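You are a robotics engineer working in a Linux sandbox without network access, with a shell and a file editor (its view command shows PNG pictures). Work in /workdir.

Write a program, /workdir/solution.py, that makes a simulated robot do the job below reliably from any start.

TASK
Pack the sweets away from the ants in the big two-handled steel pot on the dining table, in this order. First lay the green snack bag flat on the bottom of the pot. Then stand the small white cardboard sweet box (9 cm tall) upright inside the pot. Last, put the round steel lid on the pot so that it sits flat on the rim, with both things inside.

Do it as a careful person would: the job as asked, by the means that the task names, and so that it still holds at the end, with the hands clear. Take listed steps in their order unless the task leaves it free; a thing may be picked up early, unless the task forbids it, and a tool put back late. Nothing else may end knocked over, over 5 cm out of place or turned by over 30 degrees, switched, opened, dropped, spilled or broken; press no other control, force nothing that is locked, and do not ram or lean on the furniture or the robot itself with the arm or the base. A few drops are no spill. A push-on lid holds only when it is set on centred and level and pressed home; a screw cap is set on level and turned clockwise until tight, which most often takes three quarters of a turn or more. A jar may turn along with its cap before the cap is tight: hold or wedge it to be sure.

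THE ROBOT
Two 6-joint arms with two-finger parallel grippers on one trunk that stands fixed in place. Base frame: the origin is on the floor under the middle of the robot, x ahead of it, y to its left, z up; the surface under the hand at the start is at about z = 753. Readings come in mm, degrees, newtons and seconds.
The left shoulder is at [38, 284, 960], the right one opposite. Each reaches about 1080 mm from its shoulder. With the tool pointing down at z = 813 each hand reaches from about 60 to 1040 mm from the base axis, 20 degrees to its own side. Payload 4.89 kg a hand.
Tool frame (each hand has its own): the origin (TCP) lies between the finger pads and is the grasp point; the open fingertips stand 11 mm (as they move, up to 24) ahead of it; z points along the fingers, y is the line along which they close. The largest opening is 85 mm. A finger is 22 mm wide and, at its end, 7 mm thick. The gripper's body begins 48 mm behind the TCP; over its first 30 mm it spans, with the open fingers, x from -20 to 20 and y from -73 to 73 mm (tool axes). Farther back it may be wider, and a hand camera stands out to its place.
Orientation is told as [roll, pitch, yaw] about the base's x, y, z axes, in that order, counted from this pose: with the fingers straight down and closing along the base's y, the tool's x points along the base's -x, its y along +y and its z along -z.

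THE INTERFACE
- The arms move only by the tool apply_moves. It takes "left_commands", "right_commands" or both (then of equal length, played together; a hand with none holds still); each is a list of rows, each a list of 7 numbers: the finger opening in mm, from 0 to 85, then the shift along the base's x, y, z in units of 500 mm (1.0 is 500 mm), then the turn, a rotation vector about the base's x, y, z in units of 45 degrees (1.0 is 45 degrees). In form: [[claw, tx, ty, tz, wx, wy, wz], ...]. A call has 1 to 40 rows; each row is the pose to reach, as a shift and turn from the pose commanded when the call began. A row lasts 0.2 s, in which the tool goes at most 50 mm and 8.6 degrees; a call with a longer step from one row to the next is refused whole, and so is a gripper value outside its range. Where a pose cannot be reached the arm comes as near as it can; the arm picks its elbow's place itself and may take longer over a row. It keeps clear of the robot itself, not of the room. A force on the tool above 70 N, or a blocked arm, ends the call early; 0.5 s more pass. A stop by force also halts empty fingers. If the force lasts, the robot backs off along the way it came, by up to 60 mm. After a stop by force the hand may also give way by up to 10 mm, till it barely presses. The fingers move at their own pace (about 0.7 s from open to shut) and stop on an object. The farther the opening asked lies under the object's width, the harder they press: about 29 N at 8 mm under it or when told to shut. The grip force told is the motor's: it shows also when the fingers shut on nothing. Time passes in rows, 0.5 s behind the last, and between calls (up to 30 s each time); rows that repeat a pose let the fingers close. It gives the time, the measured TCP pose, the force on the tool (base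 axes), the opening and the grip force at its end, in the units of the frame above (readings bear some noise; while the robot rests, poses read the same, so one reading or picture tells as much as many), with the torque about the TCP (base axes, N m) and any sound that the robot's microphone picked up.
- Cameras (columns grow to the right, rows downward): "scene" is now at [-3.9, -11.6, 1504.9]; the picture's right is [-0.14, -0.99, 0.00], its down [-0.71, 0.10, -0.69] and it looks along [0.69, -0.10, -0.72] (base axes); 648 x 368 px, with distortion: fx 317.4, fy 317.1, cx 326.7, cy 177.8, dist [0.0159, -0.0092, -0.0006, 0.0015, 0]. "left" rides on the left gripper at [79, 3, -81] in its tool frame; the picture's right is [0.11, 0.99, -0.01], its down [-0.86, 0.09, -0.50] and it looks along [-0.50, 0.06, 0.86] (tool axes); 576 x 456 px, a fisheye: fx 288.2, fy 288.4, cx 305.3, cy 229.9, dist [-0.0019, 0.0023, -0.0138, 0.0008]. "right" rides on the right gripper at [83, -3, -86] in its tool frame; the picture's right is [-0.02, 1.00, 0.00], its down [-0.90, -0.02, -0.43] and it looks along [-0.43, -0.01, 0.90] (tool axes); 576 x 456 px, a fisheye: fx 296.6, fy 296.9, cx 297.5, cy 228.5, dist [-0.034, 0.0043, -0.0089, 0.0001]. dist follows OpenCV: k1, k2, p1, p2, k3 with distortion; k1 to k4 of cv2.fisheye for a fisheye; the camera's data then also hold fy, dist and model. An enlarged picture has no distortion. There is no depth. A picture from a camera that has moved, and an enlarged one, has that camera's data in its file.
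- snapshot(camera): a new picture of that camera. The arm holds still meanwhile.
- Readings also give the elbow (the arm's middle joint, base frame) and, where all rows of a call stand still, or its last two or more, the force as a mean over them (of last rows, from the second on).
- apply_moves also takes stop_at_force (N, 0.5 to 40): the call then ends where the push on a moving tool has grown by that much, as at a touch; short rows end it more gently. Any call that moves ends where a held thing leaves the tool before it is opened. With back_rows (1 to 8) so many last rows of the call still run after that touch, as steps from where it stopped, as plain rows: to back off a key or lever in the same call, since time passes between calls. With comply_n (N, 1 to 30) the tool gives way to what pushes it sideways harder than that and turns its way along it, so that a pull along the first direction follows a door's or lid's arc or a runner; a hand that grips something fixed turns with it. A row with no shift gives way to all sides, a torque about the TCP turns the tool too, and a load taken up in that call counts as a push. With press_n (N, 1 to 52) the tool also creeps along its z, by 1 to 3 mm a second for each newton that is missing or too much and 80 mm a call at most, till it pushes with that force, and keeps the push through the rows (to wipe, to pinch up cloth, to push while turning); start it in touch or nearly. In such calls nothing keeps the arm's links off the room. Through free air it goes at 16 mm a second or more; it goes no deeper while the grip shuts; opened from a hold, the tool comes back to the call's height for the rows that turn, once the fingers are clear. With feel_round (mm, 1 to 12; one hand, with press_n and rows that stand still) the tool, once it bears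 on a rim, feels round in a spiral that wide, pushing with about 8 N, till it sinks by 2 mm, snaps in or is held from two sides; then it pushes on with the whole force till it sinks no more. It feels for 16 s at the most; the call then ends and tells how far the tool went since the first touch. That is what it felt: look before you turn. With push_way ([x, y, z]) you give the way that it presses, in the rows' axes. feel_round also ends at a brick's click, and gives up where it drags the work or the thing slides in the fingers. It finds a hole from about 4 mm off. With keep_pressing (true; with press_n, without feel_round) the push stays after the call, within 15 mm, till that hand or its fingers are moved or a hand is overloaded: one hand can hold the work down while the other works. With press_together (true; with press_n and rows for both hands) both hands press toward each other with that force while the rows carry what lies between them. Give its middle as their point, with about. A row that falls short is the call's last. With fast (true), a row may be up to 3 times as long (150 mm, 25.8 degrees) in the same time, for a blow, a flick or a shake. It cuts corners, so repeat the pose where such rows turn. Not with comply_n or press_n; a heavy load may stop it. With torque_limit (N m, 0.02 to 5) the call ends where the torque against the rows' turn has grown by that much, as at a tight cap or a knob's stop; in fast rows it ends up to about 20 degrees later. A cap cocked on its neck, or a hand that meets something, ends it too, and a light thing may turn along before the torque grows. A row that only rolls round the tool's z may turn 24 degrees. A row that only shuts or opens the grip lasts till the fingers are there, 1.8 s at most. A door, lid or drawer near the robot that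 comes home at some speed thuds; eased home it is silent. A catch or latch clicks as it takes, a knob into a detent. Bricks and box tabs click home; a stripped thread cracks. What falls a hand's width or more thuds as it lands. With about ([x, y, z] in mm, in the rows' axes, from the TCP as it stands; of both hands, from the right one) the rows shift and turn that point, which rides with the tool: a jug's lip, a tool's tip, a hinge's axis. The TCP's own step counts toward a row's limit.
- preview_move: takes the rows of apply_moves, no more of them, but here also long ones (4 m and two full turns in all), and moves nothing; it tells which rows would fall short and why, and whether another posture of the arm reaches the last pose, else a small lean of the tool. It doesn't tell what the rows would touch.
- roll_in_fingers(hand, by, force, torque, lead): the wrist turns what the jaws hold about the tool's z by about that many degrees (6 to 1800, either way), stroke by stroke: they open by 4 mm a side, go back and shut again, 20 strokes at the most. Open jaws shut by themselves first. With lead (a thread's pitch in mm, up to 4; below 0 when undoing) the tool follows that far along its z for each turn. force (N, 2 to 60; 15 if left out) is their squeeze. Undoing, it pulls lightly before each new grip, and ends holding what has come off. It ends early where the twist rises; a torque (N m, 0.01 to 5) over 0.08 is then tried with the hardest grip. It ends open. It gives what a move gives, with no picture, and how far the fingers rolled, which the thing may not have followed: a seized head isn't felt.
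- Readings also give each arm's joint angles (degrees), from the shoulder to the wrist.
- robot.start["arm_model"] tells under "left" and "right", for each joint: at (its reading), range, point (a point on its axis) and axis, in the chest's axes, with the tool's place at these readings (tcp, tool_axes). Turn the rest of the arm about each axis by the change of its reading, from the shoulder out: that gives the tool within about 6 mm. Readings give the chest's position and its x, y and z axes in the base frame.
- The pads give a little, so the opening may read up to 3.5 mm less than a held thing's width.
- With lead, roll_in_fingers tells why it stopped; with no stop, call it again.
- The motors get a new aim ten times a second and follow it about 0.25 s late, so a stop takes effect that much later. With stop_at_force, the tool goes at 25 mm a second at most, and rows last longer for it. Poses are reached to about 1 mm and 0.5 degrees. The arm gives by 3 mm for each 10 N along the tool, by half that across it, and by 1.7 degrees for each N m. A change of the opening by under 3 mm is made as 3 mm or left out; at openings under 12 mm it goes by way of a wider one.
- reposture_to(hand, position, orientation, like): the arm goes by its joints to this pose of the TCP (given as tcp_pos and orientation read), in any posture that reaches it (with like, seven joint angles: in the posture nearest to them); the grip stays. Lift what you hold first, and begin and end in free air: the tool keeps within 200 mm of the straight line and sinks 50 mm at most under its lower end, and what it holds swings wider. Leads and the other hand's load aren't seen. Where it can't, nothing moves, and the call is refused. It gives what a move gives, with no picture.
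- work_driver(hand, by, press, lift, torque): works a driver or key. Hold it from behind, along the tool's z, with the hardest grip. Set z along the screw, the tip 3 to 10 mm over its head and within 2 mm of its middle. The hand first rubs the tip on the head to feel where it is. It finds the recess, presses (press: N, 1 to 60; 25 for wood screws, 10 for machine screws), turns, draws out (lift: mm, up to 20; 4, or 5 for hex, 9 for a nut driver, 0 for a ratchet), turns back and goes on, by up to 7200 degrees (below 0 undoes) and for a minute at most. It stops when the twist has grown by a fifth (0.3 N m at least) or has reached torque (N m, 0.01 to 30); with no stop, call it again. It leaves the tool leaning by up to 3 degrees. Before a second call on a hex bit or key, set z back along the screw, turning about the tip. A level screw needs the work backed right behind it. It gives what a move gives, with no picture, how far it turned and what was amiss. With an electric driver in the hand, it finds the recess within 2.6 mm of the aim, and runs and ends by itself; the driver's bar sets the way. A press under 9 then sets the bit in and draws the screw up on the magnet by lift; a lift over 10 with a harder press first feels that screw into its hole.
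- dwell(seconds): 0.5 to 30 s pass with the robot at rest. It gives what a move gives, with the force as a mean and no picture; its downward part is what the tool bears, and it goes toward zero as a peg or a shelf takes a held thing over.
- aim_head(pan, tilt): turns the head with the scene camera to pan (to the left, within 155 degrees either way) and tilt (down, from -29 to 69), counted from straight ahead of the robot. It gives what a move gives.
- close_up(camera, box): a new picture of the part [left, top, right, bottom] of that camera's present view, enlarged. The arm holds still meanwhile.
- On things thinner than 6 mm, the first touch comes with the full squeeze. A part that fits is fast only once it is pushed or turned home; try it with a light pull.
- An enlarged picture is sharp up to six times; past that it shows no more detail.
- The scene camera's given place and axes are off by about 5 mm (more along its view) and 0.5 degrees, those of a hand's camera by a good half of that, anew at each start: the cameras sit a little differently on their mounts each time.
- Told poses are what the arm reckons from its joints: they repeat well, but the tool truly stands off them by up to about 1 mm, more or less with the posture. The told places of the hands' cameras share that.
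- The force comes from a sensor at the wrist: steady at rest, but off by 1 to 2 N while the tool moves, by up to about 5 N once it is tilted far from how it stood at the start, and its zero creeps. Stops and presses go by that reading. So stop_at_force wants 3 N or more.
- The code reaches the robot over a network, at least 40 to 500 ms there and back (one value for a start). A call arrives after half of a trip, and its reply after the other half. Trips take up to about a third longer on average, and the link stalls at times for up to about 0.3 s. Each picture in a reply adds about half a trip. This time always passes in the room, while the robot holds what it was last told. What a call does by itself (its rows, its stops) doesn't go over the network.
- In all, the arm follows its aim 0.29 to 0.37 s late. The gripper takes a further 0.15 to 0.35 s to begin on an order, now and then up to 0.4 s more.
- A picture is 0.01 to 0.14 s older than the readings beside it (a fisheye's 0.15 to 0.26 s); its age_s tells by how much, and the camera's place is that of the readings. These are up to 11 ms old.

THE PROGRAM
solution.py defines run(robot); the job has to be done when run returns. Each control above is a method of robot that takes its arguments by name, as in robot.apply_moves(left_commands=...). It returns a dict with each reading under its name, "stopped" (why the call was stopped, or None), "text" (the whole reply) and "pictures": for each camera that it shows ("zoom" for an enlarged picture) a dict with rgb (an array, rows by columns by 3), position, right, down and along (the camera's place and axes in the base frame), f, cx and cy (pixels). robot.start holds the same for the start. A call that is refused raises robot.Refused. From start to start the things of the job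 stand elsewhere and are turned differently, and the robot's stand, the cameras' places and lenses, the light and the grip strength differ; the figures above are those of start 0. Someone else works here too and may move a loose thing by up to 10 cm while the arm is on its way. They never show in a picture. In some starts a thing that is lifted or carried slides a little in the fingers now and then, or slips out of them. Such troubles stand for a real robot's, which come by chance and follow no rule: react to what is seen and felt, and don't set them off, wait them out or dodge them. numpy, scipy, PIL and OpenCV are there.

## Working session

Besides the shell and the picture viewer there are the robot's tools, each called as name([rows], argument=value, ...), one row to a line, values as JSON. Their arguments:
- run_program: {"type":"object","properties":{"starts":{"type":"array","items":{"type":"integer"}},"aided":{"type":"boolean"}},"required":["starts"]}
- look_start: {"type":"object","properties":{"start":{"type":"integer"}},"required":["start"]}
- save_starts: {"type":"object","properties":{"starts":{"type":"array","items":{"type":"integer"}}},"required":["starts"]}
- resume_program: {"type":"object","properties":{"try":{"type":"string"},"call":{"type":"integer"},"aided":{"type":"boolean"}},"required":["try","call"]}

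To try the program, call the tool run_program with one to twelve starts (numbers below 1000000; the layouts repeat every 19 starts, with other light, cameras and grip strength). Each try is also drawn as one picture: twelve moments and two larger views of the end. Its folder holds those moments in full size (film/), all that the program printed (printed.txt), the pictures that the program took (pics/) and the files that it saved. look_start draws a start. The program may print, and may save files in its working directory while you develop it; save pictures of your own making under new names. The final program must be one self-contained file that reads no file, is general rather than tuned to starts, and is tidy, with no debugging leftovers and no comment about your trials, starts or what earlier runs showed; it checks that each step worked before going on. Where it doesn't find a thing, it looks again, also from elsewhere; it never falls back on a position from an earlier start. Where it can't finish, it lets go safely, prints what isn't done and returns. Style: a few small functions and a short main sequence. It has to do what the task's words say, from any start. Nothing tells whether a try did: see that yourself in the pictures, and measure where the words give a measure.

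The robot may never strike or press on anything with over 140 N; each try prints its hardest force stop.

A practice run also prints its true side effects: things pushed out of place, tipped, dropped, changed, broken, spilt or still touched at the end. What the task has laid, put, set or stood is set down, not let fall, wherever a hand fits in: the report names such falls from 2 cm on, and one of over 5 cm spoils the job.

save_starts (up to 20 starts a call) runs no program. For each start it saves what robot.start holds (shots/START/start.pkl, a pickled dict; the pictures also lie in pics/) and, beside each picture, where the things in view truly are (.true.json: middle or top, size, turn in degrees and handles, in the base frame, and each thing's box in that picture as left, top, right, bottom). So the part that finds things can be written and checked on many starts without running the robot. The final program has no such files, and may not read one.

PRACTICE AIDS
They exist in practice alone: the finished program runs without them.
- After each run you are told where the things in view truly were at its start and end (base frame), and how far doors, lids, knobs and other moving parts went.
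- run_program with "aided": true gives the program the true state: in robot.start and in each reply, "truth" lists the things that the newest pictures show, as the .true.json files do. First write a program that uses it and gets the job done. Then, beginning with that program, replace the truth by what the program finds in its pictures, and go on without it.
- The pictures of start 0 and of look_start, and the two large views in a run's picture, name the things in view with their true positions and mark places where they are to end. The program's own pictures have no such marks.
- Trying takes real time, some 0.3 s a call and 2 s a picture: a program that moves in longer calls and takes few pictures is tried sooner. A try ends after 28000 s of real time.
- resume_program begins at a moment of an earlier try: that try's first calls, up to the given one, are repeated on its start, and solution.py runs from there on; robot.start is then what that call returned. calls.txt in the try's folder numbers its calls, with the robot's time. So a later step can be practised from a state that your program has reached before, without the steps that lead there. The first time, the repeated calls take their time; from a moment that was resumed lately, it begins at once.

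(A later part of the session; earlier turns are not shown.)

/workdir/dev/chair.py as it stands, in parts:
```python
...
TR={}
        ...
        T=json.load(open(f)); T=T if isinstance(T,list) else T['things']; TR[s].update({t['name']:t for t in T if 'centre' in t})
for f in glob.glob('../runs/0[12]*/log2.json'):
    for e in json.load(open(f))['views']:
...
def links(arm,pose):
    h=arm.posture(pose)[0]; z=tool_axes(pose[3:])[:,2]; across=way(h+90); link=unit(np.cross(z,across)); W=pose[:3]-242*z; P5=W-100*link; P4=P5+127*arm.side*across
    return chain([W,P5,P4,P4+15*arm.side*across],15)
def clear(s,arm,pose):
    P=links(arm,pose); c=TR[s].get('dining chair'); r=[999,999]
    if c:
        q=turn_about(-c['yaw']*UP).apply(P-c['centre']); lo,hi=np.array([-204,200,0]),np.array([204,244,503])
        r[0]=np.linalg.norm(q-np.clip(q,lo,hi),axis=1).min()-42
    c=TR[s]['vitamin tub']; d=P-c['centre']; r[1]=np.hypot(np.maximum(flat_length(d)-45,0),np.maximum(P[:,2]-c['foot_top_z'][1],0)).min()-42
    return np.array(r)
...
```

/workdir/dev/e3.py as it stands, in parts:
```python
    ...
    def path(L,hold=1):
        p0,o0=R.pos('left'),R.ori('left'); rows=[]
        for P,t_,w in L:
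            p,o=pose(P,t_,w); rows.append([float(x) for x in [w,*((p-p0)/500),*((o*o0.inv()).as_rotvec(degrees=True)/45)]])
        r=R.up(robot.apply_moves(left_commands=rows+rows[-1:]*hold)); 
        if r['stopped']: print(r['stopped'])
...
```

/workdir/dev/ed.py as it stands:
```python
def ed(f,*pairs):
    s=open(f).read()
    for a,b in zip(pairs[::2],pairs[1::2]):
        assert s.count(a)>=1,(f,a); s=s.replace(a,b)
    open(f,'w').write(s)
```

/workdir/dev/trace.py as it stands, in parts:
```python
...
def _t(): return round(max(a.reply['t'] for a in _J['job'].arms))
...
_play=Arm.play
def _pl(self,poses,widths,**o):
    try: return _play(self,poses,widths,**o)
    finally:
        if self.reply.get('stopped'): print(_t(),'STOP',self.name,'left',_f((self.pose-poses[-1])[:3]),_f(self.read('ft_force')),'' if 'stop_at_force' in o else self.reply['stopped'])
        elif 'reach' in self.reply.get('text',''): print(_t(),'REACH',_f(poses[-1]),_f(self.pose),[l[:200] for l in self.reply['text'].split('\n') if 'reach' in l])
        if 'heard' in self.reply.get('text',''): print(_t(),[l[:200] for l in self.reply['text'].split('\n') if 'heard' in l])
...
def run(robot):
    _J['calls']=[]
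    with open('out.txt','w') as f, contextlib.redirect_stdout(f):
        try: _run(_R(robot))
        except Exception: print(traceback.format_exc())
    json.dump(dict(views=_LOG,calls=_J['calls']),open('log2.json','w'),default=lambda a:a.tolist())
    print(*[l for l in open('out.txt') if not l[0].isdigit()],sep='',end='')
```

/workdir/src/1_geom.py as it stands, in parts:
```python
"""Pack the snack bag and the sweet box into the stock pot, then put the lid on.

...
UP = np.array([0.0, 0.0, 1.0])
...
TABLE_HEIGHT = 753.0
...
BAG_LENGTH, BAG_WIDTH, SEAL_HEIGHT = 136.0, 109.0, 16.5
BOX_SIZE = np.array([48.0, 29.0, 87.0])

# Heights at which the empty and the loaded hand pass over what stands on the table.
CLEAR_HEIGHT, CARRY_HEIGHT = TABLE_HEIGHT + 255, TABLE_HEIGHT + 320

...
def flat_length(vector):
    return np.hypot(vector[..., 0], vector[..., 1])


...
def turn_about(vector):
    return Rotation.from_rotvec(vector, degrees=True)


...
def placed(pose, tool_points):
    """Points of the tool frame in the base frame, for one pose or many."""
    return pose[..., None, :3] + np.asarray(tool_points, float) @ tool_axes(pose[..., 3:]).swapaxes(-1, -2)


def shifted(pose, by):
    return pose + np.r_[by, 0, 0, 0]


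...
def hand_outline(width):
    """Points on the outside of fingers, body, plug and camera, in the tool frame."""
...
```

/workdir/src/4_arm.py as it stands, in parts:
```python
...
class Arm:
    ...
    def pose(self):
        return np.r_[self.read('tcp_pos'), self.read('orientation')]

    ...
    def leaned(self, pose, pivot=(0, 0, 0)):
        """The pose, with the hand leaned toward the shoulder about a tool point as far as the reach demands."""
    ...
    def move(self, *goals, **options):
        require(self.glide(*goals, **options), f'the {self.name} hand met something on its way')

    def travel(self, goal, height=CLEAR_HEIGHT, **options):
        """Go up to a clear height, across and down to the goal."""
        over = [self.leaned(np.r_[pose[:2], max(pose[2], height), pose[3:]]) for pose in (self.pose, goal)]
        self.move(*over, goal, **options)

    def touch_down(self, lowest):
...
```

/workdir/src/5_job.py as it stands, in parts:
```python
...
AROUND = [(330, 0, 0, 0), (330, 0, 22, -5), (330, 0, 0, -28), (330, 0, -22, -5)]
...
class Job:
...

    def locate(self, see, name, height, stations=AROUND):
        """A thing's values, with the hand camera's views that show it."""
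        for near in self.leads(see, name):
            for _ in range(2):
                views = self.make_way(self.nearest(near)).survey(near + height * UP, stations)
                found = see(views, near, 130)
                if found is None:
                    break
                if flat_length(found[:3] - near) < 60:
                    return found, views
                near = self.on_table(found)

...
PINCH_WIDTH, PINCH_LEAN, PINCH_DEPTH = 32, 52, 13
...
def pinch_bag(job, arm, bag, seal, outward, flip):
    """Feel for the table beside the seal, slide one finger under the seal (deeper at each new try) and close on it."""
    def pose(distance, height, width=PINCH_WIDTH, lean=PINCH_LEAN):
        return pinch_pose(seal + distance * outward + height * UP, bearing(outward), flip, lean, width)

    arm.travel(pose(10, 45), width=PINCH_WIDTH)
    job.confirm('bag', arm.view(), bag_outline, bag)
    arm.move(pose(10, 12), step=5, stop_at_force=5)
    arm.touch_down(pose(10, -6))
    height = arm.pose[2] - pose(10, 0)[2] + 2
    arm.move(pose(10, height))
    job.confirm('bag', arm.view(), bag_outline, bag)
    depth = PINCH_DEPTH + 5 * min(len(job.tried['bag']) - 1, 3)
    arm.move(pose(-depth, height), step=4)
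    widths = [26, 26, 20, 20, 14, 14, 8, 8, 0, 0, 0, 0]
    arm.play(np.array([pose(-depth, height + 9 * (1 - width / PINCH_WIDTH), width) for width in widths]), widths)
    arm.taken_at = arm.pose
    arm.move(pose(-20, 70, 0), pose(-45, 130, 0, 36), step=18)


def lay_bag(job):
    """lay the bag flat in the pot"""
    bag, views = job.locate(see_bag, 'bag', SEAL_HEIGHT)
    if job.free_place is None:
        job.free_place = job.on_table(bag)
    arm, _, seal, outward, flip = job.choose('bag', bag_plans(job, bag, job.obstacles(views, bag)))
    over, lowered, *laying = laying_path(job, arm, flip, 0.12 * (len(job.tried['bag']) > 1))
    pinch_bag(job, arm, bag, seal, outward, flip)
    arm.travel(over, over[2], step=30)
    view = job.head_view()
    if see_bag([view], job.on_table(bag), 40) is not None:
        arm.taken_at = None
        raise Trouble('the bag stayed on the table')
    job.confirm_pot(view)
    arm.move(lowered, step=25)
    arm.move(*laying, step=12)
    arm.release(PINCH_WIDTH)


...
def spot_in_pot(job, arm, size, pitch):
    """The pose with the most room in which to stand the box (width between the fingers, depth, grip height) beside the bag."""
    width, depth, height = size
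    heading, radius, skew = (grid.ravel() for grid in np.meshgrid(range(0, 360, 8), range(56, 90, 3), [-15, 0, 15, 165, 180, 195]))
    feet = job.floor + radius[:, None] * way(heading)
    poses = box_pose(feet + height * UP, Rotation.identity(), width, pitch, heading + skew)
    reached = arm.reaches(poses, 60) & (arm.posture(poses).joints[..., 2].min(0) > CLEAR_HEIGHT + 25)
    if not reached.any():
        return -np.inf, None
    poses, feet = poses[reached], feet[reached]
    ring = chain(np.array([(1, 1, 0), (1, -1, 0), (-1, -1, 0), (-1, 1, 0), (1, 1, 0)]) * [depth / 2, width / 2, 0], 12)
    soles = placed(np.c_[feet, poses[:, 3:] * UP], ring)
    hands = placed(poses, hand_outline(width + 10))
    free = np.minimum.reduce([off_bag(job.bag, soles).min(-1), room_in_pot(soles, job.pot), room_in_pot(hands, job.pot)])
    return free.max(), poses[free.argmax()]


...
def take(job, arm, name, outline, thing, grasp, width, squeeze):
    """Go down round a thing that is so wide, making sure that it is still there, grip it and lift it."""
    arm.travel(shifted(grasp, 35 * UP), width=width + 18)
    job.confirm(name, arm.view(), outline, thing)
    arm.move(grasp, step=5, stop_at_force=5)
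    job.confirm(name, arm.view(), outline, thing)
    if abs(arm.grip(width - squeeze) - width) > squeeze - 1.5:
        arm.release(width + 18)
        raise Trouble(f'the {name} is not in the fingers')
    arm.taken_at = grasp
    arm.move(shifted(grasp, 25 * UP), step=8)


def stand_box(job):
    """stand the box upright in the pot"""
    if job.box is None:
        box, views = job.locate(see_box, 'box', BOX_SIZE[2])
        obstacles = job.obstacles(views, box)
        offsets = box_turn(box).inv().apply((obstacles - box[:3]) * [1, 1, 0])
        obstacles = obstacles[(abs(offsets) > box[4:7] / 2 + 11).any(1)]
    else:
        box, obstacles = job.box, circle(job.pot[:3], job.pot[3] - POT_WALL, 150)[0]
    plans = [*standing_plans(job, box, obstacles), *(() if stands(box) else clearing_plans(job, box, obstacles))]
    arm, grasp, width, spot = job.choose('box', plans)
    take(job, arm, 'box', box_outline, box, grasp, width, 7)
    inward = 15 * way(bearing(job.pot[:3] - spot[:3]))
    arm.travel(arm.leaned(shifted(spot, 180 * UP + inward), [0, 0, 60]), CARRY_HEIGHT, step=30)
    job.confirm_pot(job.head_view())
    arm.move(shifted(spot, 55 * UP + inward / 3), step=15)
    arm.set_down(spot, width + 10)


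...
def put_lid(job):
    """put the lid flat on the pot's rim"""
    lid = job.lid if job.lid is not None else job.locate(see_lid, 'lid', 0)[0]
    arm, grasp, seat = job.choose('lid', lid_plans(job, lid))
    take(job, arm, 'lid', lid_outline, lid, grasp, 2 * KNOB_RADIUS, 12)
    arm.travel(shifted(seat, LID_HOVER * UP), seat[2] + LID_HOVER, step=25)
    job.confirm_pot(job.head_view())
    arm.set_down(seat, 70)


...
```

```bash
cd /workdir && rm -rf dev/src_v4 && cp -r src dev/src_v4 && cat > /tmp/e.py <<'EOF'
import sys; sys.path.insert(0,'dev')
from ed import ed
ed('src/1_geom.py',
'''# Heights at which the empty and the loaded hand pass over what stands on the table.
CLEAR_HEIGHT, CARRY_HEIGHT = TABLE_HEIGHT + 255, TABLE_HEIGHT + 320''',
'''# The top of the chairs' backs, and the heights at which the empty and the loaded hand pass over the table.
CHAIR_HEIGHT = TABLE_HEIGHT + 255
CLEAR_HEIGHT, CARRY_HEIGHT = CHAIR_HEIGHT + 45, CHAIR_HEIGHT + 65''')
ed('src/4_arm.py',
'''    def travel(self, goal, height=CLEAR_HEIGHT, **options):
        """Go up to a clear height, across and down to the goal."""
        over = [self.leaned(np.r_[pose[:2], max(pose[2], height), pose[3:]]) for pose in (self.pose, goal)]
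        self.move(*over, goal, **options)
''','''    def above(self, pose, height=CLEAR_HEIGHT):
        return self.leaned(np.r_[pose[:2], max(pose[2], height), pose[3:]])

    def travel(self, goal, height=CLEAR_HEIGHT, **options):
        """Go up to a clear height, across and down to the goal."""
        self.move(self.above(self.pose, height), self.above(goal, height), goal, **options)

    def approach(self, goal, width):
        """Come down among the things on the table slowly, ready to stop at a touch."""
        self.travel(self.above(goal), width=width)
        self.move(goal, step=10, stop_at_force=8)
''')
ed('src/5_job.py',
"joints[..., 2].min(0) > CLEAR_HEIGHT + 25","joints[..., 2].min(0) > CHAIR_HEIGHT + 25",
"    def locate(self, see, name, height, stations=AROUND):","    def locate(self, see, name, height=90, stations=AROUND):",
"job.locate(see_bag, 'bag', SEAL_HEIGHT)","job.locate(see_bag, 'bag', 60)",
"job.locate(see_box, 'box', BOX_SIZE[2])","job.locate(see_box, 'box')",
"job.locate(see_lid, 'lid', 0)","job.locate(see_lid, 'lid')",
"    arm.travel(pose(10, 45), width=PINCH_WIDTH)","    arm.approach(pose(10, 45), PINCH_WIDTH)",
"    arm.travel(shifted(grasp, 35 * UP), width=width + 18)","    arm.approach(shifted(grasp, 35 * UP), width + 18)")
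ed('dev/trace.py',"    try: return _play(self,poses,widths,**o)","    _J['poses'].append((_t(),self.name,np.round(poses,1),widths[-1],'stop_at_force' in o))\n    try: return _play(self,poses,widths,**o)",
"    _J['calls']=[]","    _J['calls']=[]; _J['poses']=[]","calls=_J['calls'])","calls=_J['calls'],poses=_J['poses'])")
EOF
python /tmp/e.py && sh dev/mk.sh dev/trace.py
cat > dev/clr.py <<'EOF'
from chair import *
def dist(s,P,dz):
    c=TR[s].get('dining chair'); r=[999,999]; P=P-dz
    if c:
        q=turn_about(-c['yaw']*UP).apply(P-c['centre']); lo,hi=np.array([-204,200,0]),np.array([204,244,503])
        r[0]=np.linalg.norm(q-np.clip(q,lo,hi),axis=1).min()
    for k,rad in (('vitamin tub',38),('milk powder tin',64)):
        c=TR[s][k]; d=P-c['centre']; r[1]=min(r[1],np.hypot(np.maximum(flat_length(d)-rad,0),np.maximum(P[:,2]-c['foot_top_z'][1],0)).min())
    return np.array(r)
for d in sys.argv[1:]:
    s=int(d.split('start')[1])%19; L=json.load(open(d+'/log2.json')); rows=[]
    pot=[e['truth']['stock pot']['centre'] for e in L['views'] if 'stock pot' in (e.get('truth') or {})][0]; dz=np.subtract(pot,TR[s]['stock pot']['centre'])
    for t,name,poses,w,g in L['poses']:
        for p in np.array(poses):
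            rows.append([t,g,*dist(s,placed(p,hand_outline(w)),dz),*(dist(s,links(A[name],p),dz)-42)])
    rows=np.array(rows); print(d[-12:],s,dz,*['%s %d@%d%s'%(n,rows[:,2+i].min(),rows[rows[:,2+i].argmin(),0],'g' if rows[rows[:,2+i].argmin(),1] else '') for i,n in enumerate(('hand-chair','hand-tin','wrist-chair','wrist-tin'))])
EOF
```

```text
1036 solution.py
```

run_program(starts=[79,70,74,82,67,69,75,73,78,64], aided=true)

```text
start 79: the program ran to its end; ended at 366 s after 127 calls; force stops 0; side effects: none; picture: runs/030_start79/film.png
truly, at the start (base frame, mm): coconut candy bag middle [479.0, -9.0, 770.0]; stock pot top [781.0, 158.0, 761.0], turned 99.0 degrees; sweet box middle [458.0, -116.0, 799.0], turned 163.0 degrees; pot lid middle [507.0, 264.0, 778.0], turned 95.0 degrees; stock pot middle [781.0, 158.0, 831.0], turned 99.0 degrees; vitamin tub middle [638.0, -179.0, 928.0], turned 145.0 degrees; milk powder tin middle [642.0, -182.0, 833.0], turned 144.0 degrees; tea box middle [471.0, -284.0, 796.0], turned 112.0 degrees; tea glass middle [739.0, -69.0, 811.0], turned 82.0 degrees; small glass middle [477.0, -353.0, 799.0], turned 83.0 degrees
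truly, at the end (base frame, mm): pot lid middle [780.0, 158.0, 928.0], turned 94.0 degrees; stock pot middle [781.0, 158.0, 831.0], turned 99.0 degrees; small glass middle [477.0, -353.0, 799.0], turned 83.0 degrees; tea box middle [471.0, -284.0, 796.0], turned 112.0 degrees
Done.

start 70: the program ran to its end; ended at 306 s after 124 calls; force stops 0; side effects: none; picture: runs/030_start70/film.png
truly, at the start (base frame, mm): coconut candy bag middle [497.0, -225.0, 755.0]; sweet box middle [453.0, -391.0, 785.0], turned 154.0 degrees; pot lid middle [557.0, 28.0, 762.0], turned 105.0 degrees; stock pot middle [809.0, -72.0, 816.0], turned 84.0 degrees; vitamin tub middle [684.0, -400.0, 919.0], turned 99.0 degrees; milk powder tin middle [685.0, -404.0, 820.0], turned 99.0 degrees; tea box middle [463.0, -503.0, 783.0], turned 94.0 degrees; tea glass middle [777.0, -322.0, 796.0], turned 85.0 degrees; small glass middle [490.0, -570.0, 783.0], turned 80.0 degrees
truly, at the end (base frame, mm): coconut candy bag middle [804.0, -89.0, 765.0]; pot lid middle [809.0, -73.0, 912.0], turned 88.0 degrees; stock pot middle [809.0, -72.0, 816.0], turned 84.0 degrees; vitamin tub middle [684.0, -400.0, 919.0], turned 99.0 degrees; tea box middle [463.0, -503.0, 783.0], turned 94.0 degrees; small glass middle [490.0, -570.0, 783.0], turned 80.0 degrees
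Done.

start 74: the program ran to its end; ended at 306 s after 124 calls; force stops 0; side effects: none; picture: runs/030_start74/film.png
truly, at the start (base frame, mm): coconut candy bag middle [476.0, -202.0, 766.0]; sweet box middle [821.0, -282.0, 795.0], turned -131.0 degrees; pot lid middle [545.0, 57.0, 774.0], turned 96.0 degrees; stock pot middle [802.0, -86.0, 827.0], turned 102.0 degrees; vitamin tub middle [643.0, -442.0, 925.0], turned 89.0 degrees; milk powder tin middle [642.0, -447.0, 829.0], turned 89.0 degrees; tea glass middle [688.0, -323.0, 807.0], turned 39.0 degrees; tea box middle [441.0, -466.0, 793.0], turned 63.0 degrees; small glass middle [466.0, -543.0, 795.0], turned 69.0 degrees
truly, at the end (base frame, mm): coconut candy bag middle [813.0, -96.0, 771.0]; pot lid middle [802.0, -86.0, 924.0], turned 76.0 degrees; stock pot middle [802.0, -86.0, 827.0], turned 102.0 degrees; vitamin tub middle [643.0, -442.0, 925.0], turned 89.0 degrees; tea box middle [441.0, -466.0, 793.0], turned 63.0 degrees; small glass middle [466.0, -543.0, 795.0], turned 69.0 degrees; milk powder tin middle [642.0, -447.0, 829.0], turned 89.0 degrees
Done.

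start 82: the program ran to its end; ended at 412 s after 175 calls; force stops 0; side effects: none; picture: runs/030_start82/film.png
truly, at the start (base frame, mm): coconut candy bag middle [592.0, -93.0, 765.0]; sweet box middle [602.0, -301.0, 796.0], turned 155.0 degrees; pot lid middle [644.0, 152.0, 773.0], turned 108.0 degrees; stock pot middle [901.0, 41.0, 826.0], turned 74.0 degrees; vitamin tub middle [725.0, -321.0, 924.0], turned 88.0 degrees; milk powder tin middle [724.0, -326.0, 828.0], turned 88.0 degrees; tea box middle [556.0, -370.0, 794.0], turned 94.0 degrees
truly, at the end (base frame, mm): pot lid middle [902.0, 37.0, 923.0], turned 110.0 degrees; stock pot middle [901.0, 37.0, 826.0], turned 74.0 degrees; small glass middle [562.0, -436.0, 794.0], turned 78.0 degrees; tea box middle [556.0, -370.0, 794.0], turned 94.0 degrees; vitamin tub middle [725.0, -321.0, 924.0], turned 88.0 degrees
Trouble: the load slipped out of the fingers.
Trouble: the load slipped out of the fingers.
Done.

start 67: the program ran to its end; ended at 317 s after 126 calls; force stops 0; side effects: none; picture: runs/030_start67/film.png
truly, at the start (base frame, mm): coconut candy bag middle [573.0, -169.0, 755.0]; sweet box middle [685.0, -242.0, 783.0], turned -155.0 degrees; pot lid middle [605.0, 99.0, 763.0], turned 107.0 degrees; stock pot middle [875.0, 8.0, 816.0], turned 103.0 degrees; vitamin tub middle [817.0, -376.0, 916.0], turned 137.0 degrees; tea box middle [569.0, -447.0, 781.0], turned 106.0 degrees; tea glass middle [796.0, -231.0, 796.0], turned 138.0 degrees; milk powder tin middle [820.0, -379.0, 819.0], turned 137.0 degrees
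truly, at the end (base frame, mm): pot lid middle [877.0, 6.0, 913.0], turned 111.0 degrees; stock pot middle [876.0, 7.0, 816.0], turned 103.0 degrees; tea box middle [569.0, -447.0, 781.0], turned 106.0 degrees; small glass middle [595.0, -513.0, 784.0], turned 94.0 degrees
Done.

start 69: the program ran to its end; ended at 300 s after 126 calls; force stops 0; side effects: none; picture: runs/030_start69/film.png
truly, at the start (base frame, mm): coconut candy bag middle [502.0, -109.0, 757.0]; sweet box middle [528.0, -318.0, 785.0], turned 65.0 degrees; pot lid middle [526.0, 144.0, 764.0], turned 96.0 degrees; stock pot middle [800.0, 57.0, 818.0], turned 77.0 degrees; vitamin tub middle [658.0, -333.0, 919.0], turned 73.0 degrees; milk powder tin middle [656.0, -338.0, 821.0], turned 72.0 degrees; tea glass middle [773.0, -178.0, 798.0], turned 98.0 degrees; tea box middle [488.0, -388.0, 782.0], turned 98.0 degrees; small glass middle [542.0, -442.0, 785.0], turned 33.0 degrees
truly, at the end (base frame, mm): pot lid middle [801.0, 57.0, 914.0], turned 102.0 degrees; stock pot middle [800.0, 57.0, 818.0], turned 77.0 degrees; vitamin tub middle [658.0, -333.0, 919.0], turned 73.0 degrees; tea box middle [488.0, -388.0, 782.0], turned 98.0 degrees; small glass middle [542.0, -442.0, 785.0], turned 33.0 degrees
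Done.

start 75: the program ran to its end; ended at 353 s after 125 calls; force stops 0; side effects: none; picture: runs/030_start75/film.png
truly, at the start (base frame, mm): coconut candy bag middle [616.0, 7.0, 769.0]; sweet box middle [672.0, -122.0, 797.0], turned 56.0 degrees; pot lid middle [648.0, 254.0, 776.0], turned 85.0 degrees; stock pot middle [910.0, 166.0, 830.0], turned 101.0 degrees; vitamin tub middle [806.0, -220.0, 938.0], turned 137.0 degrees; tea box middle [608.0, -261.0, 795.0], turned 158.0 degrees
truly, at the end (base frame, mm): pot lid middle [911.0, 165.0, 927.0], turned 84.0 degrees; stock pot middle [910.0, 166.0, 830.0], turned 101.0 degrees
Done.

start 73: the program ran to its end; ended at 590 s after 254 calls; force stops 0; side effects: none; picture: runs/030_start73/film.png
truly, at the start (base frame, mm): coconut candy bag middle [513.0, -62.0, 755.0]; sweet box middle [579.0, -302.0, 786.0], turned 106.0 degrees; pot lid middle [543.0, 189.0, 763.0], turned 81.0 degrees; stock pot middle [826.0, 90.0, 817.0], turned 79.0 degrees; vitamin tub middle [686.0, -278.0, 913.0], turned 102.0 degrees; milk powder tin middle [687.0, -283.0, 818.0], turned 102.0 degrees; tea box middle [502.0, -336.0, 783.0], turned 118.0 degrees; tea glass middle [732.0, -139.0, 797.0], turned 107.0 degrees; small glass middle [531.0, -408.0, 784.0], turned 120.0 degrees
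truly, at the end (base frame, mm): pot lid middle [826.0, 89.0, 913.0], turned 88.0 degrees; stock pot middle [826.0, 90.0, 817.0], turned 79.0 degrees; small glass middle [531.0, -408.0, 784.0], turned 120.0 degrees; tea box middle [502.0, -336.0, 783.0], turned 118.0 degrees; vitamin tub middle [686.0, -278.0, 913.0], turned 102.0 degrees
Trouble: the load slipped out of the fingers.
Trouble: the lid is no longer where it was.
Trouble: the load slipped out of the fingers.
Done.

start 78: the program ran to its end; ended at 347 s after 126 calls; force stops 0; side effects: none; picture: runs/030_start78/film.png
truly, at the start (base frame, mm): coconut candy bag middle [518.0, -111.0, 760.0]; sweet box middle [598.0, -200.0, 791.0], turned 27.0 degrees; pot lid middle [542.0, 142.0, 768.0], turned 111.0 degrees; stock pot middle [826.0, 51.0, 821.0], turned 108.0 degrees; vitamin tub middle [741.0, -358.0, 922.0], turned 49.0 degrees; tea glass middle [726.0, -195.0, 801.0], turned 108.0 degrees; milk powder tin middle [738.0, -362.0, 824.0], turned 48.0 degrees; tea box middle [497.0, -385.0, 789.0], turned 78.0 degrees; small glass middle [502.0, -455.0, 789.0], turned 81.0 degrees
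truly, at the end (base frame, mm): pot lid middle [828.0, 50.0, 918.0], turned 116.0 degrees; stock pot middle [826.0, 51.0, 821.0], turned 108.0 degrees; small glass middle [502.0, -455.0, 789.0], turned 81.0 degrees; tea box middle [497.0, -385.0, 789.0], turned 78.0 degrees; vitamin tub middle [741.0, -358.0, 922.0], turned 49.0 degrees
Done.

start 64: the program ran to its end; ended at 282 s after 124 calls; force stops 0; side effects: none; picture: runs/030_start64/film.png
truly, at the start (base frame, mm): coconut candy bag middle [484.0, -205.0, 770.0]; sweet box middle [460.0, -342.0, 800.0], turned -74.0 degrees; pot lid middle [531.0, 47.0, 778.0], turned 79.0 degrees; stock pot middle [806.0, -58.0, 831.0], turned 98.0 degrees; vitamin tub middle [594.0, -426.0, 936.0], turned 138.0 degrees; milk powder tin middle [598.0, -429.0, 836.0], turned 138.0 degrees; tea box middle [450.0, -483.0, 798.0], turned 94.0 degrees; tea glass middle [761.0, -313.0, 811.0], turned 125.0 degrees; small glass middle [476.0, -548.0, 799.0], turned 107.0 degrees
truly, at the end (base frame, mm): coconut candy bag middle [824.0, -51.0, 776.0]; pot lid middle [805.0, -58.0, 928.0], turned 56.0 degrees; stock pot middle [806.0, -58.0, 831.0], turned 98.0 degrees; vitamin tub middle [594.0, -426.0, 936.0], turned 138.0 degrees; tea box middle [450.0, -483.0, 798.0], turned 94.0 degrees; milk powder tin middle [598.0, -429.0, 836.0], turned 138.0 degrees; small glass middle [476.0, -548.0, 799.0], turned 107.0 degrees
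Done.
```

```bash
cd /workdir/dev && python clr.py ../runs/030_*; cd ..; grep -h "see_bag.*+3.*| T" runs/030_*/out.txt | grep -v None | sed 's/.*| T//' | awk '{printf "%s ",$5}'; echo; for s in 82 73; do echo == $s; grep -v "see_pot\|unmoved near" runs/030_start$s/out.txt | cut -c1-200 | awk '$1>120 || $1 ~ /Tro/' | grep -v "+1 " | sed 's/\(see_bag [^ ]* \[[^,]*,[^,]*,[^,]*,[^,]*\).*\] m/\1] m/' ; done
```

```text
/030_start64 7 [0. 0. 0.] hand-chair 50@220 hand-tin 23@160g wrist-chair 142@88g wrist-tin 106@162
/030_start67 10 [0. 0. 0.] hand-chair 51@252 hand-tin 81@193g wrist-chair 68@120 wrist-tin 167@212g
/030_start69 12 [0. 0. 0.] hand-chair 70@240 hand-tin 8@184g wrist-chair 61@257 wrist-tin 130@184g
/030_start70 13 [0. 0. 0.] hand-chair 51@239 hand-tin 90@173g wrist-chair 138@95g wrist-tin 130@114
/030_start73 16 [0. 0. 0.] hand-chair 53@324 hand-tin 32@217 wrist-chair 68@536g wrist-tin 144@209g
/030_start74 17 [0. 0. 0.] hand-chair 47@239 hand-tin 42@170g wrist-chair 130@257g wrist-tin 73@170g
/030_start75 18 [0. 0. 0.] hand-chair 61@280 hand-tin 85@179 wrist-chair 77@233g wrist-tin 211@216
/030_start78 2 [0. 0. 0.] hand-chair 60@275 hand-tin 79@212g wrist-chair 74@292g wrist-tin 168@212g
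/030_start79 3 [0. 0. 0.] hand-chair 45@293 hand-tin 65@223g wrist-chair 90@313 wrist-tin 170@223g
/030_start82 6 [0. 0. 0.] hand-chair 63@350 hand-tin 30@186 wrist-chair 78@262g wrist-tin 128@183g
34 34 49 49 31 31 49 49 42 42 42 42 42 38 38 43 43 32 32 35 35 38 38 38 38 
== 82
130 grip 32 32.0 0.1
150 see_bag v20+3 [910.1, 43.6, 774.4, 188.7] m1.87 0.83 | T [908.0, 43.0, 770.0] top 38 z [9, 14, 14, 15]
150 see_box v20+3 None m0.85 0.4 0.59 m0.79 0.4 0.32 m1.14 0.39 0.26 | T [602.0, -301.0, 796.0] yaw 155.0 tilt 0
168 see_box v23+4 [602.2, -302.1, 796.6, 154.7, 49.3, 28.5, 89.3, -0.2, 0.4] m1.37 0.94 0.53 m0.74 0.33 0.3 m0.71 0.24 0.31 | T [602.0, -301.0, 796.0] yaw 155.0 tilt 0
168 plan box 1.4 right [602, -302, 847, 0, 0, -25] 29 [821, 24, 853, 0, 0, 12]
183 unmoved box_outline v27 True 1.0 [-0.7, 0.2]
186 unmoved box_outline v28 True 1.0 [-1.0, 0.2]
188 grip 21.5 28.1 28.6
190 STOP right left [0.4, -0.3, -0.4] [-0.2, 0.5, 0.0] stopped in row 4 (right hand): the held thing left the tool; the commanded pose is now the measured one
Trouble: the load slipped out of the fingers.
206 see_bag v30+3 [909.9, 43.6, 774.4, 188.8] m1.86 0.85 | T [908.0, 43.0, 770.0] top 38 z [9, 14, 14, 15]
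206 see_box v30+3 None m0.85 0.33 0.57 m0.78 0.28 0.29 m1.16 0.41 0.27 | T [602.0, -302.0, 796.0] yaw 155.0 tilt 0
224 see_box v33+4 [602.6, -302.0, 796.8, 154.6, 49.6, 27.8, 88.7, -0.2, 0.3] m1.38 0.96 0.54 m0.71 0.37 0.31 m0.72 0.21 0.3 | T [602.0, -302.0, 796.0] yaw 155.0 tilt 0
232 plan box 0.3 left [596, -299, 845, 0, -24, -25] 28 [903, -35, 851, 0, -24, -73]
245 unmoved box_outline v37 True 1.0 [-0.3, -0.1]
247 unmoved box_outline v38 True 1.0 [-0.4, 0.1]
250 grip 20.8 27.1 24.8
268 STOP left left [-0.1, 0.4, 13.2] [-0.7, -0.1, -0.1] 
270 STOP left left [-0.2, 0.5, 13.2] [-0.9, 0.0, 0.1] 
271 grip 37.8 38.0 0.0
292 see_bag v41+3 [910.8, 39.6, 774.3, 188.8] m1.86 0.84 | T [908.0, 40.0, 770.0] top 38 z [9, 14, 14, 15]
292 see_box v41+3 [904.9, -41.0, 801.0, 106.4, 49.2, 26.8, 87.2, 0.2, -0.8] m1.31 0.8 0.39 m0.84 0.47 0.31 m1.15 0.38 0.38 | T [905.0, -41.0, 801.0] yaw 107.0 tilt 0
303 see_lid v44+4 [644.3, 152.5, 752.9, 119.1, -0.2, -0.2] m1.17 0.97 0.91 | T [644.0, 152.0, 773.0] yaw 108.0 tilt 0
303 plan lid -14 left [642, 154, 799, 0, -15, -25] [900, 38, 949, 0, -15, -24]
316 unmoved lid_outline v48 True 0.87 [-0.7, -0.6]
318 unmoved lid_outline v49 True 0.92 [-1.1, -0.5]
320 grip 20.0 31.7 41.2
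323 STOP left left [-258.4, 115.9, -98.0] [-0.9, -0.3, -0.1] stopped in row 4 (left hand): the held thing left the tool; the commanded pose is now the measured one
Trouble: the load slipped out of the fingers.
341 see_lid v51+3 None m1.03 0.85 0.19 | T [643.0, 153.0, 773.0] yaw 109.0 tilt 0
341 see_bag v51+3 [910.5, 40.0, 774.4, 188.7] m1.87 0.85 | T [908.0, 40.0, 770.0] top 38 z [9, 14, 14, 15]
341 see_box v51+3 [904.9, -40.8, 801.3, 106.4, 49.1, 27.1, 87.5, 0.3, -0.8] m1.28 0.84 0.41 m0.84 0.49 0.4 m1.13 0.43 0.39 | T [905.0, -41.0, 801.0] yaw 107.0 tilt 0
352 see_lid v54+4 [643.6, 153.2, 752.0, 119.2, -0.0, -0.1] m1.17 0.98 0.88 | T [643.0, 153.0, 773.0] yaw 109.0 tilt 0
352 plan lid -14 left [641, 154, 798, 0, -15, -25] [900, 38, 949, 0, -15, -24]
364 unmoved lid_outline v58 True 0.87 [-0.4, -0.7]
367 unmoved lid_outline v59 True 0.93 [-0.6, -0.6]
369 grip 20.0 31.4 40.7
384 STOP left left [-0.0, -0.0, 8.6] [-0.6, -0.6, -2.5] 
386 STOP left left [-0.0, 0.1, 8.6] [-0.7, -0.7, -2.2] 
388 grip 70 71.0 0.0
407 see_lid v62+3 [902.9, 36.6, 902.5, 119.2, 0.0, -0.5] m1.13 0.96 0.82 | T [902.0, 37.0, 923.0] yaw 110.0 tilt 0
Done.
== 73
145 grip 32 31.6 0.1
166 see_bag v20+3 [826.7, 103.3, 763.5, 215.9] m1.95 0.84 | T [824.0, 103.0, 762.0] top 42 z [29, 34, 16, 18]
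166 see_box v20+3 None m0.81 0.21 0.48 m0.76 0.37 0.27 m1.02 0.46 0.53 | T [579.0, -302.0, 786.0] yaw 106.0 tilt 0
186 see_box v23+4 [579.5, -302.4, 786.1, 105.9, 49.4, 28.5, 87.2, 0.5, 0.0] m1.30 0.89 0.63 m0.82 0.33 0.28 m0.62 0.29 0.24 | T [579.0, -302.0, 786.0] yaw 106.0 tilt 0
194 plan box 14.9 left [576, -303, 832, 0, -16, 16] 49 [866, 31, 837, 0, -16, -56]
209 unmoved box_outline v27 True 0.96 [0.1, 0.1]
212 unmoved box_outline v28 True 0.78 [1.3, 0.3]
215 grip 42.4 48.4 14.7
234 STOP left left [0.1, -0.3, 18.5] [0.9, -0.3, 1.0] 
235 STOP left left [0.1, -0.3, 18.4] [1.2, -0.5, 0.9] 
237 grip 59.4 60.0 0.0
259 see_bag v31+3 [827.0, 102.7, 763.4, 216.3] m1.96 0.81 | T [824.0, 103.0, 762.0] top 42 z [29, 34, 16, 18]
259 see_box v31+3 [869.5, 26.7, 790.7, 34.8, 49.1, 28.2, 88.0, 0.6, -0.3] m1.28 0.94 0.2 m0.76 0.4 0.5 m1.00 0.45 0.52 | T [868.0, 27.0, 791.0] yaw 34.0 tilt 0
273 see_lid v34+4 [543.4, 189.0, 741.4, 119.6, -0.2, -0.1] m1.17 0.98 0.89 | T [543.0, 189.0, 763.0] yaw 81.0 tilt 0
273 plan lid 1 left [543, 189, 787, 0, 0, -26] [827, 89, 938, 0, 0, -23]
286 unmoved lid_outline v38 True 0.91 [0.1, 0.1]
289 unmoved lid_outline v39 True 0.82 [0.4, 0.3]
292 grip 20.0 31.6 24.8
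294 STOP left left [0.1, 0.0, -0.7] [0.3, 0.0, -0.1] stopped in row 4 (left hand): the held thing left the tool; the commanded pose is now the measured one
Trouble: the load slipped out of the fingers.
312 see_lid v41+3 None m1.11 0.9 0.33 | T [542.0, 189.0, 763.0] yaw 81.0 tilt 0
312 see_bag v41+3 [826.6, 103.2, 763.5, 216.2] m1.96 0.82 | T [824.0, 103.0, 762.0] top 42 z [29, 34, 16, 18]
312 see_box v41+3 [869.5, 27.2, 790.6, 35.3, 49.1, 28.0, 88.1, 0.8, -1.0] m1.32 0.91 0.21 m0.76 0.4 0.36 m1.03 0.45 0.53 | T [868.0, 27.0, 791.0] yaw 34.0 tilt 0
326 see_lid v44+4 [543.0, 188.9, 741.3, 119.6, -0.3, -0.0] m1.17 0.98 0.89 | T [542.0, 189.0, 763.0] yaw 81.0 tilt 0
326 plan lid 1 left [543, 189, 787, 0, 0, -26] [827, 89, 938, 0, 0, -23]
340 unmoved lid_outline v48 False 0.06 [-6.1, 0.5]
Trouble: the lid is no longer where it was.
358 see_lid v50+3 None m1.03 0.74 0.35 | T [581.0, 121.0, 763.0] yaw 81.0 tilt 0
358 see_bag v50+3 [827.0, 103.4, 763.5, 216.0] m1.96 0.83 | T [824.0, 103.0, 762.0] top 42 z [29, 34, 16, 18]
358 see_box v50+3 [869.4, 27.0, 790.7, 35.2, 49.0, 27.9, 87.8, 0.7, -0.5] m1.33 0.93 0.28 m0.75 0.38 0.35 m1.02 0.46 0.42 | T [868.0, 27.0, 791.0] yaw 34.0 tilt 0
381 see_lid v55+4 None m0.26 0.3 0.36 | T [581.0, 121.0, 763.0] yaw 81.0 tilt 0
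392 see_lid v59+4 None m0.31 0.17 0.0 | T [581.0, 121.0, 763.0] yaw 81.0 tilt 0
408 see_lid v63+4 [581.9, 120.4, 741.0, 119.6, -0.1, 0.0] m1.20 0.98 0.87 | T [581.0, 121.0, 763.0] yaw 81.0 tilt 0
419 see_lid v67+4 [581.2, 120.6, 741.7, 119.5, -0.2, -0.0] m1.19 0.98 0.89 | T [581.0, 121.0, 763.0] yaw 81.0 tilt 0
419 plan lid 1 left [580, 121, 788, 0, -9, -30] [826, 90, 938, 0, -9, -23]
432 unmoved lid_outline v71 True 0.82 [0.1, 0.2]
435 unmoved lid_outline v72 True 0.83 [-0.1, 0.0]
437 grip 20.0 31.6 24.8
439 STOP left left [0.2, 0.5, -0.3] [0.2, 0.5, 0.2] stopped in row 4 (left hand): the held thing left the tool; the commanded pose is now the measured one
Trouble: the load slipped out of the fingers.
460 see_lid v74+3 None m1.02 0.85 0.28 | T [581.0, 121.0, 763.0] yaw 81.0 tilt 0
460 see_bag v74+3 [826.5, 103.1, 763.5, 216.3] m1.96 0.81 | T [824.0, 103.0, 762.0] top 42 z [29, 34, 16, 18]
460 see_box v74+3 [869.3, 27.0, 790.6, 35.1, 48.8, 28.0, 88.2, 0.6, -0.7] m1.31 0.94 0.3 m0.75 0.37 0.32 m1.02 0.43 0.51 | T [868.0, 27.0, 791.0] yaw 34.0 tilt 0
482 see_lid v79+4 None m0.27 0.27 0.23 | T [581.0, 121.0, 763.0] yaw 81.0 tilt 0
494 see_lid v83+4 None m0.32 0.14 0.0 | T [581.0, 121.0, 763.0] yaw 81.0 tilt 0
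510 see_lid v87+4 [582.6, 120.9, 740.5, 119.8, -0.1, -0.1] m1.20 0.98 0.88 | T [581.0, 121.0, 763.0] yaw 81.0 tilt 0
523 see_lid v91+4 [582.1, 121.0, 741.6, 119.6, -0.2, -0.1] m1.19 0.98 0.9 | T [581.0, 121.0, 763.0] yaw 81.0 tilt 0
523 plan lid 1 left [581, 122, 787, 0, -9, -30] [825, 90, 938, 0, -9, -23]
536 unmoved lid_outline v95 True 0.83 [-0.0, -0.2]
539 unmoved lid_outline v96 True 0.8 [-0.3, 0.3]
542 grip 20.0 31.6 24.1
560 STOP left left [-0.4, -0.2, 9.5] [0.5, 1.1, -1.3] 
562 STOP left left [-0.3, 0.1, 9.4] [0.8, 1.0, -1.2] 
564 grip 70 70.0 0.1
585 see_lid v99+3 [826.5, 88.5, 892.4, 119.6, -0.2, -0.3] m1.08 0.98 0.92 | T [826.0, 89.0, 913.0] yaw 88.0 tilt 0
Done.
```

```bash
cd /workdir; grep "see_lid.*+1 " runs/030_start73/out.txt | cut -c1-150; cat dev/inpot.py; grep "see_bag.*+[34].*| T\|plan bag" runs/030_start{67,70,73,75}/out.txt | grep -v None | cut -c10-260 | awk '!s[substr($1,1,7) $2 substr($3,length($3))]++'; python dev/inpot.py runs/030_*
```

```text
6 see_lid v0+1 [537.3, 194.4, 753.0, 118.0, -0.0, 0.0] m1.13 0.93 0.78 
28 see_lid v0+1 [544.8, 197.1, 742.4, 119.6, -0.0, 0.0] m1.10 0.97 0.78 
259 see_lid v30+1 [545.1, 197.2, 742.0, 119.6, -0.0, 0.0] m1.10 0.96 0.77 
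312 see_lid v40+1 [544.2, 197.1, 742.0, 119.7, -0.0, 0.0] m1.10 0.96 0.79 
358 see_lid v49+1 None m1.16 0.93 0.54 
366 see_lid v53+1 None m1.11 0.92 0.52 
366 see_lid v54+1 None m1.18 0.91 0.5 
460 see_lid v73+1 None m1.16 0.93 0.53 
468 see_lid v77+1 None m1.13 0.92 0.49 
468 see_lid v78+1 None m1.17 0.92 0.43 
# sheet of the last look into the open pot of each run
import sys,json,glob,cv2
for f in sorted(glob.glob('/workdir/src/[1-3]*.py')): exec(open(f).read())
ims=[]
for d in sys.argv[1:]:
    L=json.load(open(d+'/log2.json')); c=[c for c in L['calls'] if c[0]=='see_bag' and len(c[1])==3][-1]; n=c[1][2]
    im=cv2.imread(f'{d}/v{n:02d}.png'); v=View(dict(L['views'][n]['pic'],rgb=im[...,::-1]),np.zeros(6))
    u=v.project(np.array(c[2])+40*UP); im=cv2.resize(cv2.getRectSubPix(im,(230,230),tuple(u)),(345,345),interpolation=cv2.INTER_CUBIC)
    cv2.putText(im,d[5:],(2,14),0,.5,(0,255,255)); ims.append(im)
while len(ims)%4: ims.append(ims[0]*0)
cv2.imwrite('dev/v.png',np.vstack([np.hstack(ims[i:i+4]) for i in range(0,len(ims),4)]))
start67/out.txt:86 see_bag v12+4 [572.7, -169.2, 757.3, 97.3, 0.5, 2.0, -3.0, -0.5, 2.7, -2.5, -0.1, -2.7, 0.2, 0.2, -2.0, -0.7] m2.16 0.92 | T [573.0, -169.0, 755.0] top 28 z [17, 17, 17, 16]
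start67/out.txt:90 plan bag 68.4 left [562, -83, 774, -52, 0, 7] [564, -101, 741] [0, 1, 0] 1
start67/out.txt:158 see_bag v20+3 [885.5, 20.7, 762.4, 206.5, 0.2, 0.8, 3.8, 2.9, 1.0, 1.6, 1.2, -3.5, 2.5, -4.2, 1.7, 1.8] m1.82 0.68 | T [888.0, 21.0, 762.0] top 49 z [49, 28, 17, 21]
start70/out.txt:75 see_bag v12+4 [497.1, -224.9, 758.1, 91.6, 1.3, 2.4, -4.7, -0.9, 2.8, -3.7, -0.7, -3.2, -2.0, 0.3, -2.1, -0.1] m2.16 0.9 | T [497.0, -225.0, 755.0] top 27 z [15, 16, 16, 15]
start70/out.txt:75 plan bag 68.2 right [495, -138, 775, -52, 0, 1] [495, -156, 742] [0, 1, 0] 1
start70/out.txt:141 see_bag v20+3 [804.1, -87.5, 763.1, 154.6, -6.0, -5.0, 0.5, 2.8, 6.8, -5.4, 5.4, -4.3, -1.7, -2.2, 2.3, -1.3] m1.75 0.67 | T [804.0, -89.0, 765.0] top 49 z [23, 12, 38, 36]
start73/out.txt:90 see_bag v12+4 [513.7, -62.0, 758.5, 96.2, 0.6, 2.3, -3.0, -0.3, 2.3, -2.5, -0.1, -2.5, 0.6, -0.1, -2.0, -0.6] m2.13 0.93 | T [513.0, -62.0, 755.0] top 26 z [15, 15, 15, 15]
start73/out.txt:96 plan bag 68.8 left [504, 24, 775, -52, 0, 6] [506, 6, 742] [0, 1, 0] 1
start73/out.txt:166 see_bag v20+3 [826.7, 103.3, 763.5, 215.9, -6.8, -1.7, 0.4, 6.4, 3.5, -1.5, 2.8, -3.2, -1.3, -2.5, 1.4, 2.9] m1.95 0.84 | T [824.0, 103.0, 762.0] top 42 z [29, 34, 16, 18]
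start75/out.txt:91 see_bag v12+4 [616.1, 6.5, 772.4, 96.6, 0.0, 2.0, -2.3, -0.2, 2.6, -2.4, 0.1, -2.5, -0.5, 0.1, -2.1, -1.6] m2.12 0.94 | T [616.0, 7.0, 769.0] top 27 z [15, 16, 16, 15]
start75/out.txt:91 plan bag 61.2 left [606, 93, 789, -52, 0, 7] [608, 74, 756] [0, 1, 0] 1
start75/out.txt:166 see_bag v20+3 [912.8, 167.8, 777.4, 194.0, -5.6, -2.7, 1.9, 6.7, 3.7, -3.0, 3.7, -4.7, -2.9, -4.9, 3.7, 1.2] m1.71 0.71 | T [911.0, 168.0, 774.0] top 43 z [14, 23, 18, 23]
```

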